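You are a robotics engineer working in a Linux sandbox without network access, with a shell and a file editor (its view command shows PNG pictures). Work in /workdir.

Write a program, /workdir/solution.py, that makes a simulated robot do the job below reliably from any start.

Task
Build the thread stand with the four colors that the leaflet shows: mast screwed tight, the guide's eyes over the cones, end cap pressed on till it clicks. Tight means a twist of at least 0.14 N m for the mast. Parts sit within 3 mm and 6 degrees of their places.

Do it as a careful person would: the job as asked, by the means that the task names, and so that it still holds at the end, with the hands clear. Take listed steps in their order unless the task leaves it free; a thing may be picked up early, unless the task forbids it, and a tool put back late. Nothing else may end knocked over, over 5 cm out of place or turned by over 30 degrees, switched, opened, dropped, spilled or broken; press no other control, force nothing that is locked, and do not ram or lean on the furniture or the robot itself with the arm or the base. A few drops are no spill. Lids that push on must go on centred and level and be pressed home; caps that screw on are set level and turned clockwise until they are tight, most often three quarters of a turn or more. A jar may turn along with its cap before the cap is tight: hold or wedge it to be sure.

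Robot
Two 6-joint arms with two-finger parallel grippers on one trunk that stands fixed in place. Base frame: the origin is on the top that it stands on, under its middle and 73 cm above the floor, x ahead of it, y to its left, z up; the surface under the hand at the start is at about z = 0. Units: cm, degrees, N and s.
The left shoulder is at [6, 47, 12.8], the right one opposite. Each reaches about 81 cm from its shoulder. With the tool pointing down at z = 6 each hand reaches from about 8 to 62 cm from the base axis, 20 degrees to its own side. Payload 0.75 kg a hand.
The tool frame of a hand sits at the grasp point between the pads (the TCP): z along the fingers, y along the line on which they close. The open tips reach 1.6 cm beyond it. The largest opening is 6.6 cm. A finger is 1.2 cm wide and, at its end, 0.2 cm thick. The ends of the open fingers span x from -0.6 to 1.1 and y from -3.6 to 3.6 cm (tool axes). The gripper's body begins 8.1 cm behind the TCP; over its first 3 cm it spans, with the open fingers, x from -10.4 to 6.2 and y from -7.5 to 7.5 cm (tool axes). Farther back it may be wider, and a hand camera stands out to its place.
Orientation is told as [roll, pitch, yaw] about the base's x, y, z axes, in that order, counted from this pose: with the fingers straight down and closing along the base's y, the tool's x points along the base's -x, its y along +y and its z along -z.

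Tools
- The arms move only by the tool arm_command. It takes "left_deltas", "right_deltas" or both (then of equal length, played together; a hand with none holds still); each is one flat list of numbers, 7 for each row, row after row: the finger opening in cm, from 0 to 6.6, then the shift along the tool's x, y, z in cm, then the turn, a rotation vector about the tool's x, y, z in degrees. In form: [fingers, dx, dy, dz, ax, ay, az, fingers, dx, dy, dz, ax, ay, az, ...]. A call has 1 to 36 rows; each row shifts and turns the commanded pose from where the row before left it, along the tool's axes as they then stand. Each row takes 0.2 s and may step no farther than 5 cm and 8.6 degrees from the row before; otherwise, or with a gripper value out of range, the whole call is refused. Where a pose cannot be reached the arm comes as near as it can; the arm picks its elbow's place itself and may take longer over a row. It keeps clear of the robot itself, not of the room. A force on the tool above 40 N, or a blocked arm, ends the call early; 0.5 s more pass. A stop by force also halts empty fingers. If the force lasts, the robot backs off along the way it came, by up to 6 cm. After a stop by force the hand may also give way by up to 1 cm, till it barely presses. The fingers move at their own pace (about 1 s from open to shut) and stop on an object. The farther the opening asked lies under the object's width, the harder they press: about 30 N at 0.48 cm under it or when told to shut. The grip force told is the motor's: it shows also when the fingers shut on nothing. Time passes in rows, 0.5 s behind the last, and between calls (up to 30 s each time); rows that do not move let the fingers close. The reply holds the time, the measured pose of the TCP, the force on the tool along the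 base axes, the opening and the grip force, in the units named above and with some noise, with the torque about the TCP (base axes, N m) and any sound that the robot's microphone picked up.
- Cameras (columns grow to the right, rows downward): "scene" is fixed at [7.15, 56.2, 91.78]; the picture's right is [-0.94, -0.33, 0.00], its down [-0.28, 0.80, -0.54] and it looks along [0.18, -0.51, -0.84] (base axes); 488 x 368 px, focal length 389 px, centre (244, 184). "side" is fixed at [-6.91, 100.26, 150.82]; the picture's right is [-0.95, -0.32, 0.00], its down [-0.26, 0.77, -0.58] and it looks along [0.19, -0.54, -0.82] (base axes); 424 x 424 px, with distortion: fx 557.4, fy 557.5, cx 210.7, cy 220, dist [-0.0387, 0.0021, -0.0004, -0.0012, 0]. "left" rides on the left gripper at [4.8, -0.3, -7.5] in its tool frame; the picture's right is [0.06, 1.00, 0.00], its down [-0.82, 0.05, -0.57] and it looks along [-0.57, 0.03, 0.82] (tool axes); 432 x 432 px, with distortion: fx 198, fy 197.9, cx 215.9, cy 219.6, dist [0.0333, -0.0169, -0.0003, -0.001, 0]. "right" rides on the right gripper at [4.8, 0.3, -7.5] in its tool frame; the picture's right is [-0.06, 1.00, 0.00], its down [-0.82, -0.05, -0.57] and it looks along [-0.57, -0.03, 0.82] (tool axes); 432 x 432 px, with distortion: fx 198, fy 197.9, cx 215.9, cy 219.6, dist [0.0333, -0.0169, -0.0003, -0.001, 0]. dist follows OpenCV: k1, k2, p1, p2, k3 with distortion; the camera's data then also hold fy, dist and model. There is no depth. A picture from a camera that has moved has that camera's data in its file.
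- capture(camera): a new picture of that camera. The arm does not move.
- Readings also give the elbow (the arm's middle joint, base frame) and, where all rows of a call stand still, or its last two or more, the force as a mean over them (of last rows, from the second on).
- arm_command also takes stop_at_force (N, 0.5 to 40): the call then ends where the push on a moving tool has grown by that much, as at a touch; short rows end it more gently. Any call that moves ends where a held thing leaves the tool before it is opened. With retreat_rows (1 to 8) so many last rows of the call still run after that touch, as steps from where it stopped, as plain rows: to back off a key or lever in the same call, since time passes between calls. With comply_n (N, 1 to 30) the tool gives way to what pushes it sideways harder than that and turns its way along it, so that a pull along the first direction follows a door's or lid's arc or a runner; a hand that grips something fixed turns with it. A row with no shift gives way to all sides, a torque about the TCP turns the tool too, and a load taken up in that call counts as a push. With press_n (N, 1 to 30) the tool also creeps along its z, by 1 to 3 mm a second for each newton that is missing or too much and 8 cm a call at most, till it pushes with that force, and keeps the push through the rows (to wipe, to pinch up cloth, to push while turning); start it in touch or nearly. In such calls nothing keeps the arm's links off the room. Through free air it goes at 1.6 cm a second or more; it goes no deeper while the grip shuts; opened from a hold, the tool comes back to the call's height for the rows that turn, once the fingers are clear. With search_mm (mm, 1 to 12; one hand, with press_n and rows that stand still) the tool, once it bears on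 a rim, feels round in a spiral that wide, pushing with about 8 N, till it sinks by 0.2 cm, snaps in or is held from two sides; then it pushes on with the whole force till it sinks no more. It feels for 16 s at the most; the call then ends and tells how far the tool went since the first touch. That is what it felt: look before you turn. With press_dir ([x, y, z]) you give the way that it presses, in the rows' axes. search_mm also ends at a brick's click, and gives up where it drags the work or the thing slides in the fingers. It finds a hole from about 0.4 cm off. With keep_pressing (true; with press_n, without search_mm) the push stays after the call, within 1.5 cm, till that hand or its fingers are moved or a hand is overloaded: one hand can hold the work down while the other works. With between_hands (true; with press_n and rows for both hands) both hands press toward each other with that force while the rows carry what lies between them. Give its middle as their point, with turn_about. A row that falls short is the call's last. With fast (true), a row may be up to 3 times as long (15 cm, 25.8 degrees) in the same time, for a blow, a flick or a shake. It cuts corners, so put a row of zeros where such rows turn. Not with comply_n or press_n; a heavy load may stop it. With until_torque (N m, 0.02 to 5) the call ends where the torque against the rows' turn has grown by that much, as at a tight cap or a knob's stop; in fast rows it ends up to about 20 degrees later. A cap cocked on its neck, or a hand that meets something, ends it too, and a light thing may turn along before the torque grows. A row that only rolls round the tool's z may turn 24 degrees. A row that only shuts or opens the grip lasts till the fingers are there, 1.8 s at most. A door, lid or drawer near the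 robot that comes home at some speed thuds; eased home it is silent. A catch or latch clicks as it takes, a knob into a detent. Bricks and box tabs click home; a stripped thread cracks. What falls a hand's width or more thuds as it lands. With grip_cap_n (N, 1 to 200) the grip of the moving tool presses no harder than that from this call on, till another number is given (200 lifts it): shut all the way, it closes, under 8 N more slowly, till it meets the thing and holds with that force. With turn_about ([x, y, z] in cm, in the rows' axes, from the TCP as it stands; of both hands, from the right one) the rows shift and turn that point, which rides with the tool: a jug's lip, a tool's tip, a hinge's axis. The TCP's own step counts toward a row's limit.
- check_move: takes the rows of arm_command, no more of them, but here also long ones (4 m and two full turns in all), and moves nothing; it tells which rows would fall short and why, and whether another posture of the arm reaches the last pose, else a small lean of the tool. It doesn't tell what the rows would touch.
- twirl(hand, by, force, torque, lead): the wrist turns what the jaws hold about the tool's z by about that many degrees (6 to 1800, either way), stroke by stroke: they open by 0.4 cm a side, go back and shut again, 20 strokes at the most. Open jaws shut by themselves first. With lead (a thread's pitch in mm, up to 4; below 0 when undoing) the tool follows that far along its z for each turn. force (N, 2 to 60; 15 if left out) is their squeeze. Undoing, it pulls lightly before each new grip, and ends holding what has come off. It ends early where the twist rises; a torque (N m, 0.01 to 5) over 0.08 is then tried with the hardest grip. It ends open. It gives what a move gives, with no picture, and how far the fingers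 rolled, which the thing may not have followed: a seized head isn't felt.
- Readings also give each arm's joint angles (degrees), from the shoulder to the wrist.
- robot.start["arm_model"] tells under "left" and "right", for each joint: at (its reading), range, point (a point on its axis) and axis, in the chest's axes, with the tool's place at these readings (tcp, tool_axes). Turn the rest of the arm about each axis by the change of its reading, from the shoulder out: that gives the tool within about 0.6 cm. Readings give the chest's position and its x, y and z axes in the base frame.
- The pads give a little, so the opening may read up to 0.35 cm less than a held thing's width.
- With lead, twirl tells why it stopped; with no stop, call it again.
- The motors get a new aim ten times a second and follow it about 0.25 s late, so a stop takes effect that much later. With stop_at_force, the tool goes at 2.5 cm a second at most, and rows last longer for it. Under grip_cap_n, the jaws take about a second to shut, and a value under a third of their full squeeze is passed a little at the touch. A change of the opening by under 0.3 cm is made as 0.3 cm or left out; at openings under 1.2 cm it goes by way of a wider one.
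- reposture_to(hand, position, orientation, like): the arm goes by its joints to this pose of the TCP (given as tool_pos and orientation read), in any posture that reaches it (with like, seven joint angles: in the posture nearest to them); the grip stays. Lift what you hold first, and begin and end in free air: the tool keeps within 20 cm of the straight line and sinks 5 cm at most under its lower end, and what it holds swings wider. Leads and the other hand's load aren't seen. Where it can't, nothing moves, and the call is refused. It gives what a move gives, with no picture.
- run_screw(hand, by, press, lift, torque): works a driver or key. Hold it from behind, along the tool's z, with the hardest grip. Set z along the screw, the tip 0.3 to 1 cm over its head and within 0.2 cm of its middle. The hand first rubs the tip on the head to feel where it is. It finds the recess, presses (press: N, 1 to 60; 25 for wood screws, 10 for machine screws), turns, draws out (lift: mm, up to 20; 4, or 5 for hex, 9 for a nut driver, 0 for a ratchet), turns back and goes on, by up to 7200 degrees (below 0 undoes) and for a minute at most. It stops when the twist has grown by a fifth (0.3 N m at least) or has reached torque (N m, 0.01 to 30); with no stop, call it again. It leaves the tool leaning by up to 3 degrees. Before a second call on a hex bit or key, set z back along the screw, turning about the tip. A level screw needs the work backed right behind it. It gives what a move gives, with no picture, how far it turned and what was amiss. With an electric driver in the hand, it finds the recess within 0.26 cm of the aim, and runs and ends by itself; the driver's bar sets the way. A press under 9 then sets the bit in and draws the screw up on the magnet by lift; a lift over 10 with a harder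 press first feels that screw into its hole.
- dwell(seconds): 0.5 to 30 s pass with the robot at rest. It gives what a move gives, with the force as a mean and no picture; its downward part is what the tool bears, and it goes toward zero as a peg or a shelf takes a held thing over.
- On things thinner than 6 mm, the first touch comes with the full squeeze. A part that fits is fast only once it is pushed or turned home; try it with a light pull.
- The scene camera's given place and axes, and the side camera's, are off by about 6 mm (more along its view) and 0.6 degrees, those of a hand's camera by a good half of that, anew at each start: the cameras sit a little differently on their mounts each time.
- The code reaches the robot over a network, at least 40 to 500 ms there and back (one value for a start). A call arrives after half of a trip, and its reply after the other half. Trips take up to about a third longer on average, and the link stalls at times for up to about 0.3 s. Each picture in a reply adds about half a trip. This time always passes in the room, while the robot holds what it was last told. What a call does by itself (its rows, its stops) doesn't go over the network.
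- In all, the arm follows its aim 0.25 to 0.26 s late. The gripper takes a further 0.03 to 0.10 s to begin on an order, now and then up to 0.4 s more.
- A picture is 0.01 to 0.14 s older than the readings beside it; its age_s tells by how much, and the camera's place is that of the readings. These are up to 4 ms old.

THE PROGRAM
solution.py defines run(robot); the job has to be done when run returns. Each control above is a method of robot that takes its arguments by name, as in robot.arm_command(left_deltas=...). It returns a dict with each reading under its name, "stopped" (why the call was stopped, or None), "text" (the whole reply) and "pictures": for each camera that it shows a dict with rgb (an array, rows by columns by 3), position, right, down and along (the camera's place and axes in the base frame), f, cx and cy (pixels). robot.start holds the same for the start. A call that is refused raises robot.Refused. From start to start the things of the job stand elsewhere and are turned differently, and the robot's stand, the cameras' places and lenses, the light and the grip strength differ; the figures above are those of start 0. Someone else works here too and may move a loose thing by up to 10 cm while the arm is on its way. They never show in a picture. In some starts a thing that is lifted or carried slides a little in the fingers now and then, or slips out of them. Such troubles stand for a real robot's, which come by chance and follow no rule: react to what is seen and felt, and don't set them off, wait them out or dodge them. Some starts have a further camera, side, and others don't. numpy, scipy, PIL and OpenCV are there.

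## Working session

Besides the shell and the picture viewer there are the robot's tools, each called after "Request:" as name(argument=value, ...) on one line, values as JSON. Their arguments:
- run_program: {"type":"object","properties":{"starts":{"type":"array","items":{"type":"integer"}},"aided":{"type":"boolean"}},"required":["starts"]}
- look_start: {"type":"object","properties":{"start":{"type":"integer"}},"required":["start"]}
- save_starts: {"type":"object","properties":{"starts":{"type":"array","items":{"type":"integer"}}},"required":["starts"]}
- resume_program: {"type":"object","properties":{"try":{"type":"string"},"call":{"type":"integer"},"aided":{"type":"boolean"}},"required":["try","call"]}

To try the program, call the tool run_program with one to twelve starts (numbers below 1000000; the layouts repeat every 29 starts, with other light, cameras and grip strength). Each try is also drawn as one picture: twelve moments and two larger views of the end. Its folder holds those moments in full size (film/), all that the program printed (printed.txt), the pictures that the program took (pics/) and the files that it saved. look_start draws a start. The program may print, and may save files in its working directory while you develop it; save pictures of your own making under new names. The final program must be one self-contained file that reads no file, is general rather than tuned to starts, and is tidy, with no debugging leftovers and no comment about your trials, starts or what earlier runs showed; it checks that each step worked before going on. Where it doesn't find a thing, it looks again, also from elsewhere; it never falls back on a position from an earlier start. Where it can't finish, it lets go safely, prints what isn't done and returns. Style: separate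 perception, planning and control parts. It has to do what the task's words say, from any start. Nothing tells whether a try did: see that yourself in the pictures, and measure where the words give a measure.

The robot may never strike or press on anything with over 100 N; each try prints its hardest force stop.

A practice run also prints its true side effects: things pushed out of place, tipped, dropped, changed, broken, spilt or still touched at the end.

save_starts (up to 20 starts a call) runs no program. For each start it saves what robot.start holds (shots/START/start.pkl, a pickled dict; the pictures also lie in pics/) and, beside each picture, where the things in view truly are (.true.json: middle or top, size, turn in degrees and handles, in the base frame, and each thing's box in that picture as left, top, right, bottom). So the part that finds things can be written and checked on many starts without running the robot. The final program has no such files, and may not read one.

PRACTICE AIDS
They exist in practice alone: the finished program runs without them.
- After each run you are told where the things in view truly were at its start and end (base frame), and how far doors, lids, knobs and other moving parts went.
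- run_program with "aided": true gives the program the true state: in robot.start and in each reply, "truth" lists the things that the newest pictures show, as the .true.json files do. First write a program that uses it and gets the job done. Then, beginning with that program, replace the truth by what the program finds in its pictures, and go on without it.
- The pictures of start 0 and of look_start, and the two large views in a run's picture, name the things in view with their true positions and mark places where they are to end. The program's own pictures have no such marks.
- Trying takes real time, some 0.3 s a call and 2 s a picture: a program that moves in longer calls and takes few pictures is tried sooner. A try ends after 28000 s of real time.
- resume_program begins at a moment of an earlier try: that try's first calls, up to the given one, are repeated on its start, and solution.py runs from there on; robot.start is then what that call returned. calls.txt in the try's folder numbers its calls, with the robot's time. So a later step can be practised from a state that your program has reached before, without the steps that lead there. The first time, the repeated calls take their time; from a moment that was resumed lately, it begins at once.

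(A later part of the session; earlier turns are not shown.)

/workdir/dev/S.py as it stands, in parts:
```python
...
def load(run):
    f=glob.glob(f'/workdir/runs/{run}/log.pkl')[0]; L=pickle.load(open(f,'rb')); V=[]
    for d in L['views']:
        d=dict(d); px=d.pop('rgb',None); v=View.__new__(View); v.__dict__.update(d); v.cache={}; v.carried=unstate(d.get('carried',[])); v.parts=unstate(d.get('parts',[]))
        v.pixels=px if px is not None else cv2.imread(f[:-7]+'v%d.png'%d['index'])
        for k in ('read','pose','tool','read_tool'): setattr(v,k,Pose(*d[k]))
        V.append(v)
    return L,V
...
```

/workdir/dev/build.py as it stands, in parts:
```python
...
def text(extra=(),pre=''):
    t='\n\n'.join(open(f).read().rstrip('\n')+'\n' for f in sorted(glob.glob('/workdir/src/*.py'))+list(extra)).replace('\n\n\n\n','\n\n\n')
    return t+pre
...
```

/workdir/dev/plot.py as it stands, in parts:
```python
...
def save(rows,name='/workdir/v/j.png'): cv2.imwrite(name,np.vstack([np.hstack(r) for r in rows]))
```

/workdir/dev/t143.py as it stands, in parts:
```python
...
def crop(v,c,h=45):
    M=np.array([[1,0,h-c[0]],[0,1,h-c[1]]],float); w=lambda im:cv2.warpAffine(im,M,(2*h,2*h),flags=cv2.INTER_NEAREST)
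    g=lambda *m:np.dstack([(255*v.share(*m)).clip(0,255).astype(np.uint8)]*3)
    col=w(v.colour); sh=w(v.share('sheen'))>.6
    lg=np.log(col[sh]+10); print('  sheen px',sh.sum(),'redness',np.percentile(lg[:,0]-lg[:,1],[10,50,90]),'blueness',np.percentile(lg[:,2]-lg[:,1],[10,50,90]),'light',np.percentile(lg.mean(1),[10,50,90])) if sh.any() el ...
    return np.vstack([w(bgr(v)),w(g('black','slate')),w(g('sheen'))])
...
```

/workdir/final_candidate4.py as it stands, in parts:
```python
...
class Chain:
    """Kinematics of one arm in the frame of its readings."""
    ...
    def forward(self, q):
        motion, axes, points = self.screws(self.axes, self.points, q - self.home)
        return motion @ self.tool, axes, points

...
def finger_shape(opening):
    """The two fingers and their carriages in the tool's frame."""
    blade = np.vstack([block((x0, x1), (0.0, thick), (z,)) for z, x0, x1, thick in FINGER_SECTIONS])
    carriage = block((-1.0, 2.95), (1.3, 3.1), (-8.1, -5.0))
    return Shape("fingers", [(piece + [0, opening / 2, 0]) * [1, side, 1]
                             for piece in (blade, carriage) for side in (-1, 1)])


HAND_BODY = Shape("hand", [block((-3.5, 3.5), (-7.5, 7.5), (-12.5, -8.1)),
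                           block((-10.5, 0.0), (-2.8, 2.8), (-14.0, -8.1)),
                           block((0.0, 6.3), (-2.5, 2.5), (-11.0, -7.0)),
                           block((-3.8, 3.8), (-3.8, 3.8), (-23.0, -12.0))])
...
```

Request:
resume_program(try="074_start208", call=198)

```text
start 208: the program ran to its end; ended at 292 s after 0 calls; force stops 0; side effects: none; picture: runs/078_start208/film.png
truly, at the start (base frame, cm): cone stand base middle [27.3, 2.3, 4.8], turned 92.0 degrees; cone holder middle [36.2, 44.4, 3.0], turned 6.0 degrees; cone holder middle [26.0, 32.8, 3.0], turned -90.0 degrees; cone holder middle [34.8, 24.0, 3.0], turned -90.0 degrees; cone holder middle [44.2, 26.0, 3.0], turned -127.0 degrees; blue thread cone middle [43.2, -24.9, 6.1], turned 41.0 degrees; white thread cone middle [26.0, -19.5, 6.1], turned -90.0 degrees; black thread cone middle [37.8, -38.8, 6.1], turned 123.0 degrees; beige thread cone middle [35.0, -19.5, 6.1], turned -90.0 degrees; thread guide middle [43.2, 2.0, 1.6], turned -90.0 degrees; mast middle [27.0, 41.8, 13.8], turned -90.0 degrees; end cap middle [43.9, 39.5, 1.9], turned -49.0 degrees; green work board middle [34.5, 2.0, 0.5], turned -90.0 degrees; red thread cone middle [26.0, -28.5, 6.1], turned -90.0 degrees; leaflet middle [62.6, 5.2, 13.3], turned -89.0 degrees; peg block middle [27.0, 41.8, 2.5], turned -90.0 degrees
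truly, at the end (base frame, cm): cone stand base middle [27.3, 2.3, 4.8], turned 92.0 degrees; cone holder middle [29.5, 13.7, 4.6], turned 67.0 degrees; cone holder middle [29.7, 6.1, 4.6], turned -94.0 degrees; cone holder middle [30.2, -8.9, 4.6], turned -103.0 degrees; cone holder middle [30.0, -1.4, 4.6], turned -170.0 degrees; blue thread cone middle [30.2, -8.9, 8.1], turned 95.0 degrees; white thread cone middle [30.0, -1.5, 8.1], turned -65.0 degrees; black thread cone middle [29.8, 6.2, 8.1], turned 116.0 degrees; beige thread cone middle [37.8, -28.1, 5.9], turned -102.0 degrees; thread guide middle [43.2, 2.0, 1.6], turned -90.0 degrees; mast middle [27.0, 41.8, 13.8], turned -90.0 degrees; end cap middle [43.9, 39.5, 1.9], turned -49.0 degrees; red thread cone middle [26.0, -28.5, 6.1], turned -90.0 degrees; green work board middle [34.5, 2.0, 0.5], turned -90.0 degrees; peg block middle [27.0, 41.8, 2.5], turned -90.0 degrees; leaflet middle [62.6, 5.2, 13.3], turned -89.0 degrees
{'stopped': None, 'right_tool_pos': [34.88, -19.91, 14.76], 'right_orientation': [2.4, 1.8, 26.9], 'right_contact_force': [0.6, 0.1, 2.6], 'right_torque': [-0.18, 0.1, 0.02], 'right_opening': 6.47, 'right_gripper_force': 0.1, 'right_joint angles': [41.8, 9.4, 0.0, 93.6, 2.8, 78.3, 14.2], 'right_elbow': [14.01, -39.8, 41.4]}
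clock: 291.7
left_tool_pos: [24.44, 35.74, 33.96]
left_orientation: [-1.4, -0.6, -20.8]
left_contact_force: [0.6, 0.2, 0.0]
left_torque: [0.0, 0.02, 0.02]
left_opening: 5.28
left_gripper_force: 0.0
left_joint angles: [30.2, -23.5, 0.0, 91.5, 1.4, 111.2, 9.9]
left_elbow: [0.41, 50.31, 42.69]
right_tool_pos: [34.88, -19.91, 14.76]
right_orientation: [2.4, 1.8, 26.9]
right_contact_force: [0.6, 0.1, 2.6]
right_torque: [-0.18, 0.1, 0.02]
right_opening: 6.47
right_gripper_force: 0.1
right_joint angles: [41.8, 9.4, 0.0, 93.6, 2.8, 78.3, 14.2]
right_elbow: [14.01, -39.8, 41.4]
right joints allow a turn about the tool's z of: [160.0, -190.0]
chest position: [-0.0, -0.01, 12.8]
chest axes: [[1.0, 0.0, 0.0], [0.0, 1.0, 0.0], [0.0, 0.0, 1.0]]
```

```bash
cd /workdir && cp final_candidate4.py solution.py && md5sum solution.py
```

```text
f8df3e198de7a1726933eb020d08b0e0  solution.py
```

```bash
cd /workdir && ls shots | head -3 && python3 - <<'EOF'
import pickle, glob, numpy as np, solution as S
start = pickle.load(open(sorted(glob.glob('shots/*/start.pkl'))[0], 'rb'))
c = S.Chain(start, 'right')
a = np.array([72.0, 38.7, 47.0, -15.0, 85.5, 63.0]); b = np.array([41.8, 9.4, 93.6, 2.8, 78.3, 14.2])
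f = S.finger_shape(6.5)
for s in np.linspace(0, 1, 11):
    t = c.forward(a + s*(b-a))[0]
    p = np.vstack([t(f.corners), t(S.HAND_BODY.corners)])
    print(round(s,1), t.p.round(1), 'lowest point of hand', p[:,2].min().round(1), ' over the cone top (11.3):', (p[:,2].min()-11.3).round(1))
EOF
md5sum solution.py final_candidate4.py
```

```text
0
1
10
0.0 [28.3  5.  15.7] lowest point of hand 13.9  over the cone top (11.3): 2.6
0.1 [30.   2.7 15.8] lowest point of hand 14.0  over the cone top (11.3): 2.7
0.2 [31.5  0.4 15.8] lowest point of hand 14.0  over the cone top (11.3): 2.7
0.3 [32.7 -2.1 15.8] lowest point of hand 14.0  over the cone top (11.3): 2.7
0.4 [33.7 -4.6 15.8] lowest point of hand 13.9  over the cone top (11.3): 2.6
0.5 [34.5 -7.2 15.7] lowest point of hand 13.9  over the cone top (11.3): 2.6
0.6 [35.  -9.8 15.6] lowest point of hand 13.8  over the cone top (11.3): 2.5
0.7 [ 35.3 -12.4  15.4] lowest point of hand 13.7  over the cone top (11.3): 2.4
0.8 [ 35.4 -15.   15.2] lowest point of hand 13.6  over the cone top (11.3): 2.3
0.9 [ 35.2 -17.5  15. ] lowest point of hand 13.4  over the cone top (11.3): 2.1
1.0 [ 34.9 -19.9  14.7] lowest point of hand 13.0  over the cone top (11.3): 1.7
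f8df3e198de7a1726933eb020d08b0e0  solution.py
f8df3e198de7a1726933eb020d08b0e0  final_candidate4.py
```

```bash
cd /workdir && python3 -c "
from PIL import Image, ImageDraw
for tag,starts in (('a',[206,207,210]),('b',[211,212,213]),('c',[214,217])):
    out=Image.new('RGB',(1280,600*len(starts)))
    for i,s in enumerate(starts):
        im=Image.open(f'runs/074_start{s}/film.png').convert('RGB').crop((0,0,1280,600))
        ImageDraw.Draw(im).text((2,20),str(s),fill=(255,255,0))
        out.paste(im,(0,600*i))
    out.save(f'check_films_{tag}.png')
"
```

```text
(no output)
```

View /workdir/check_films_a.png

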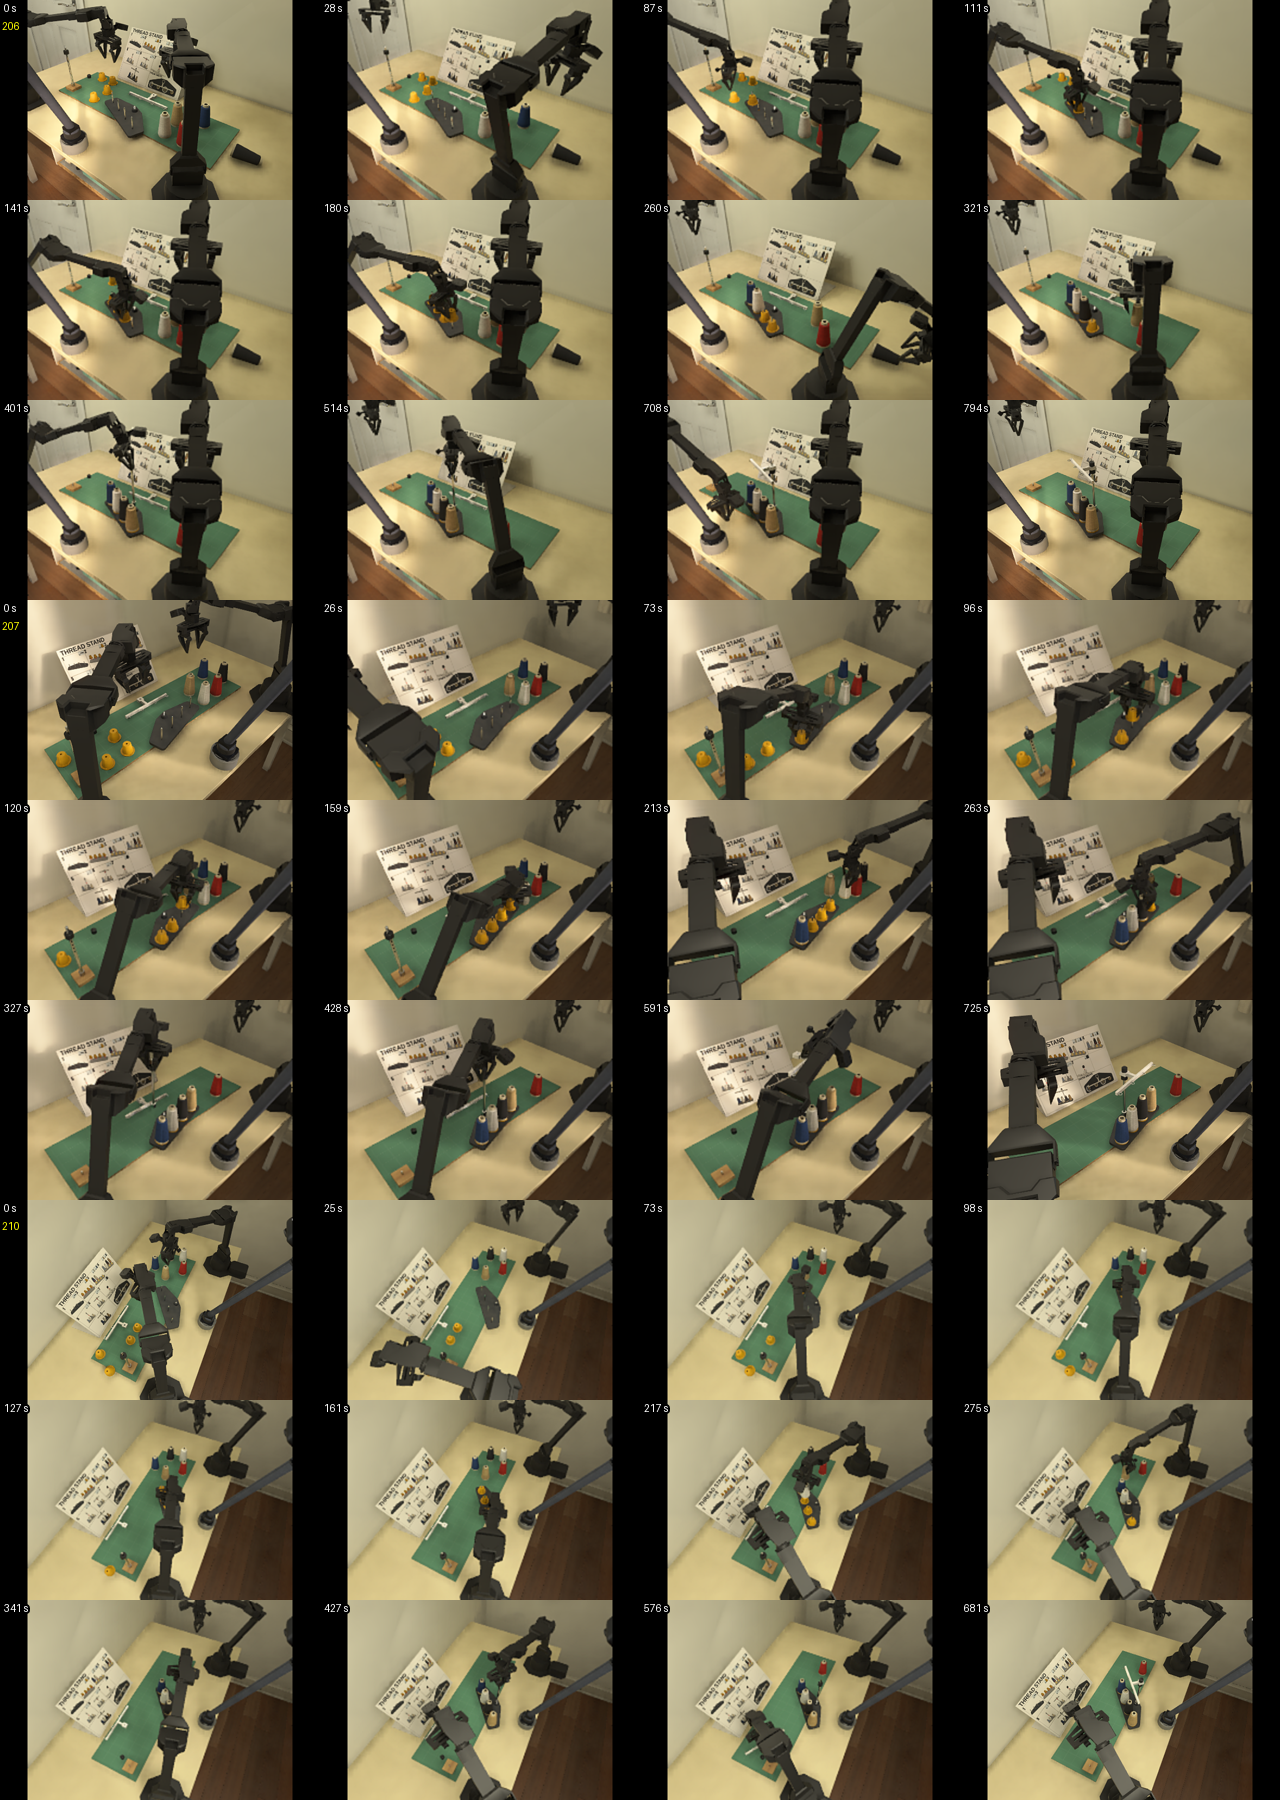

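View /workdir/check_films_b.png

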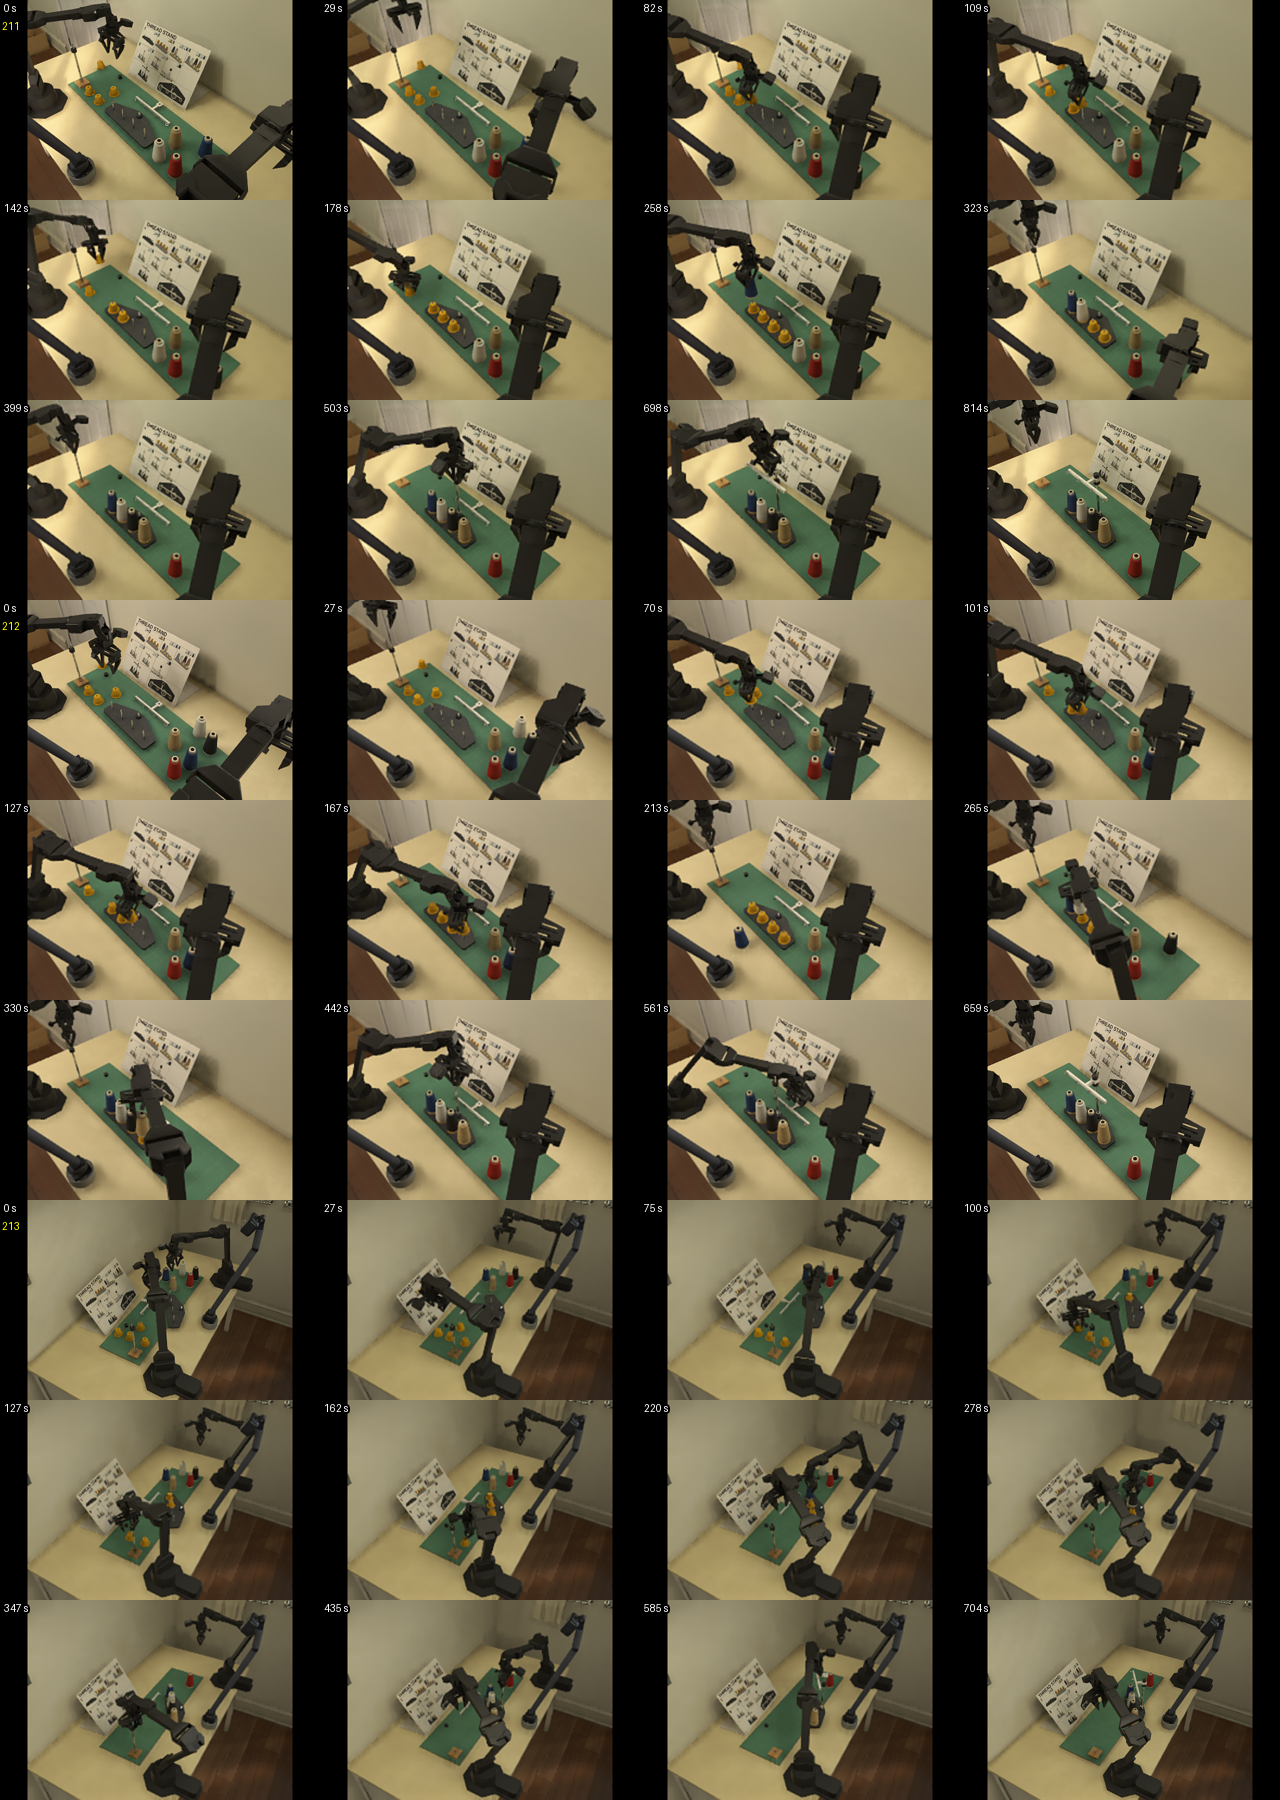

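View /workdir/check_films_c.png

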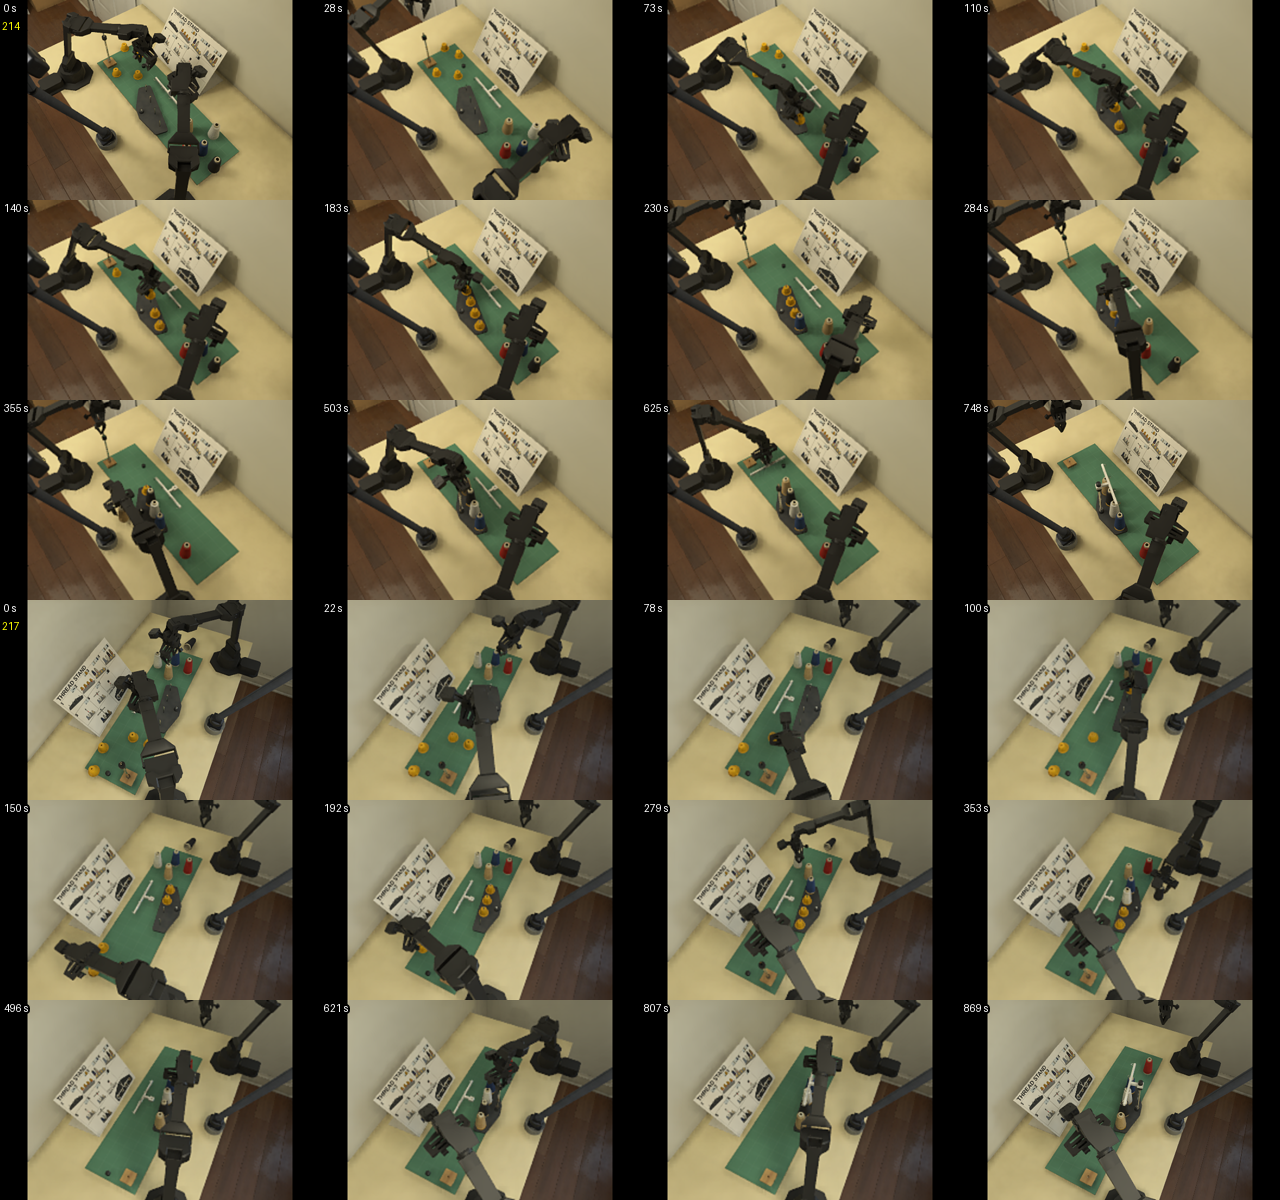

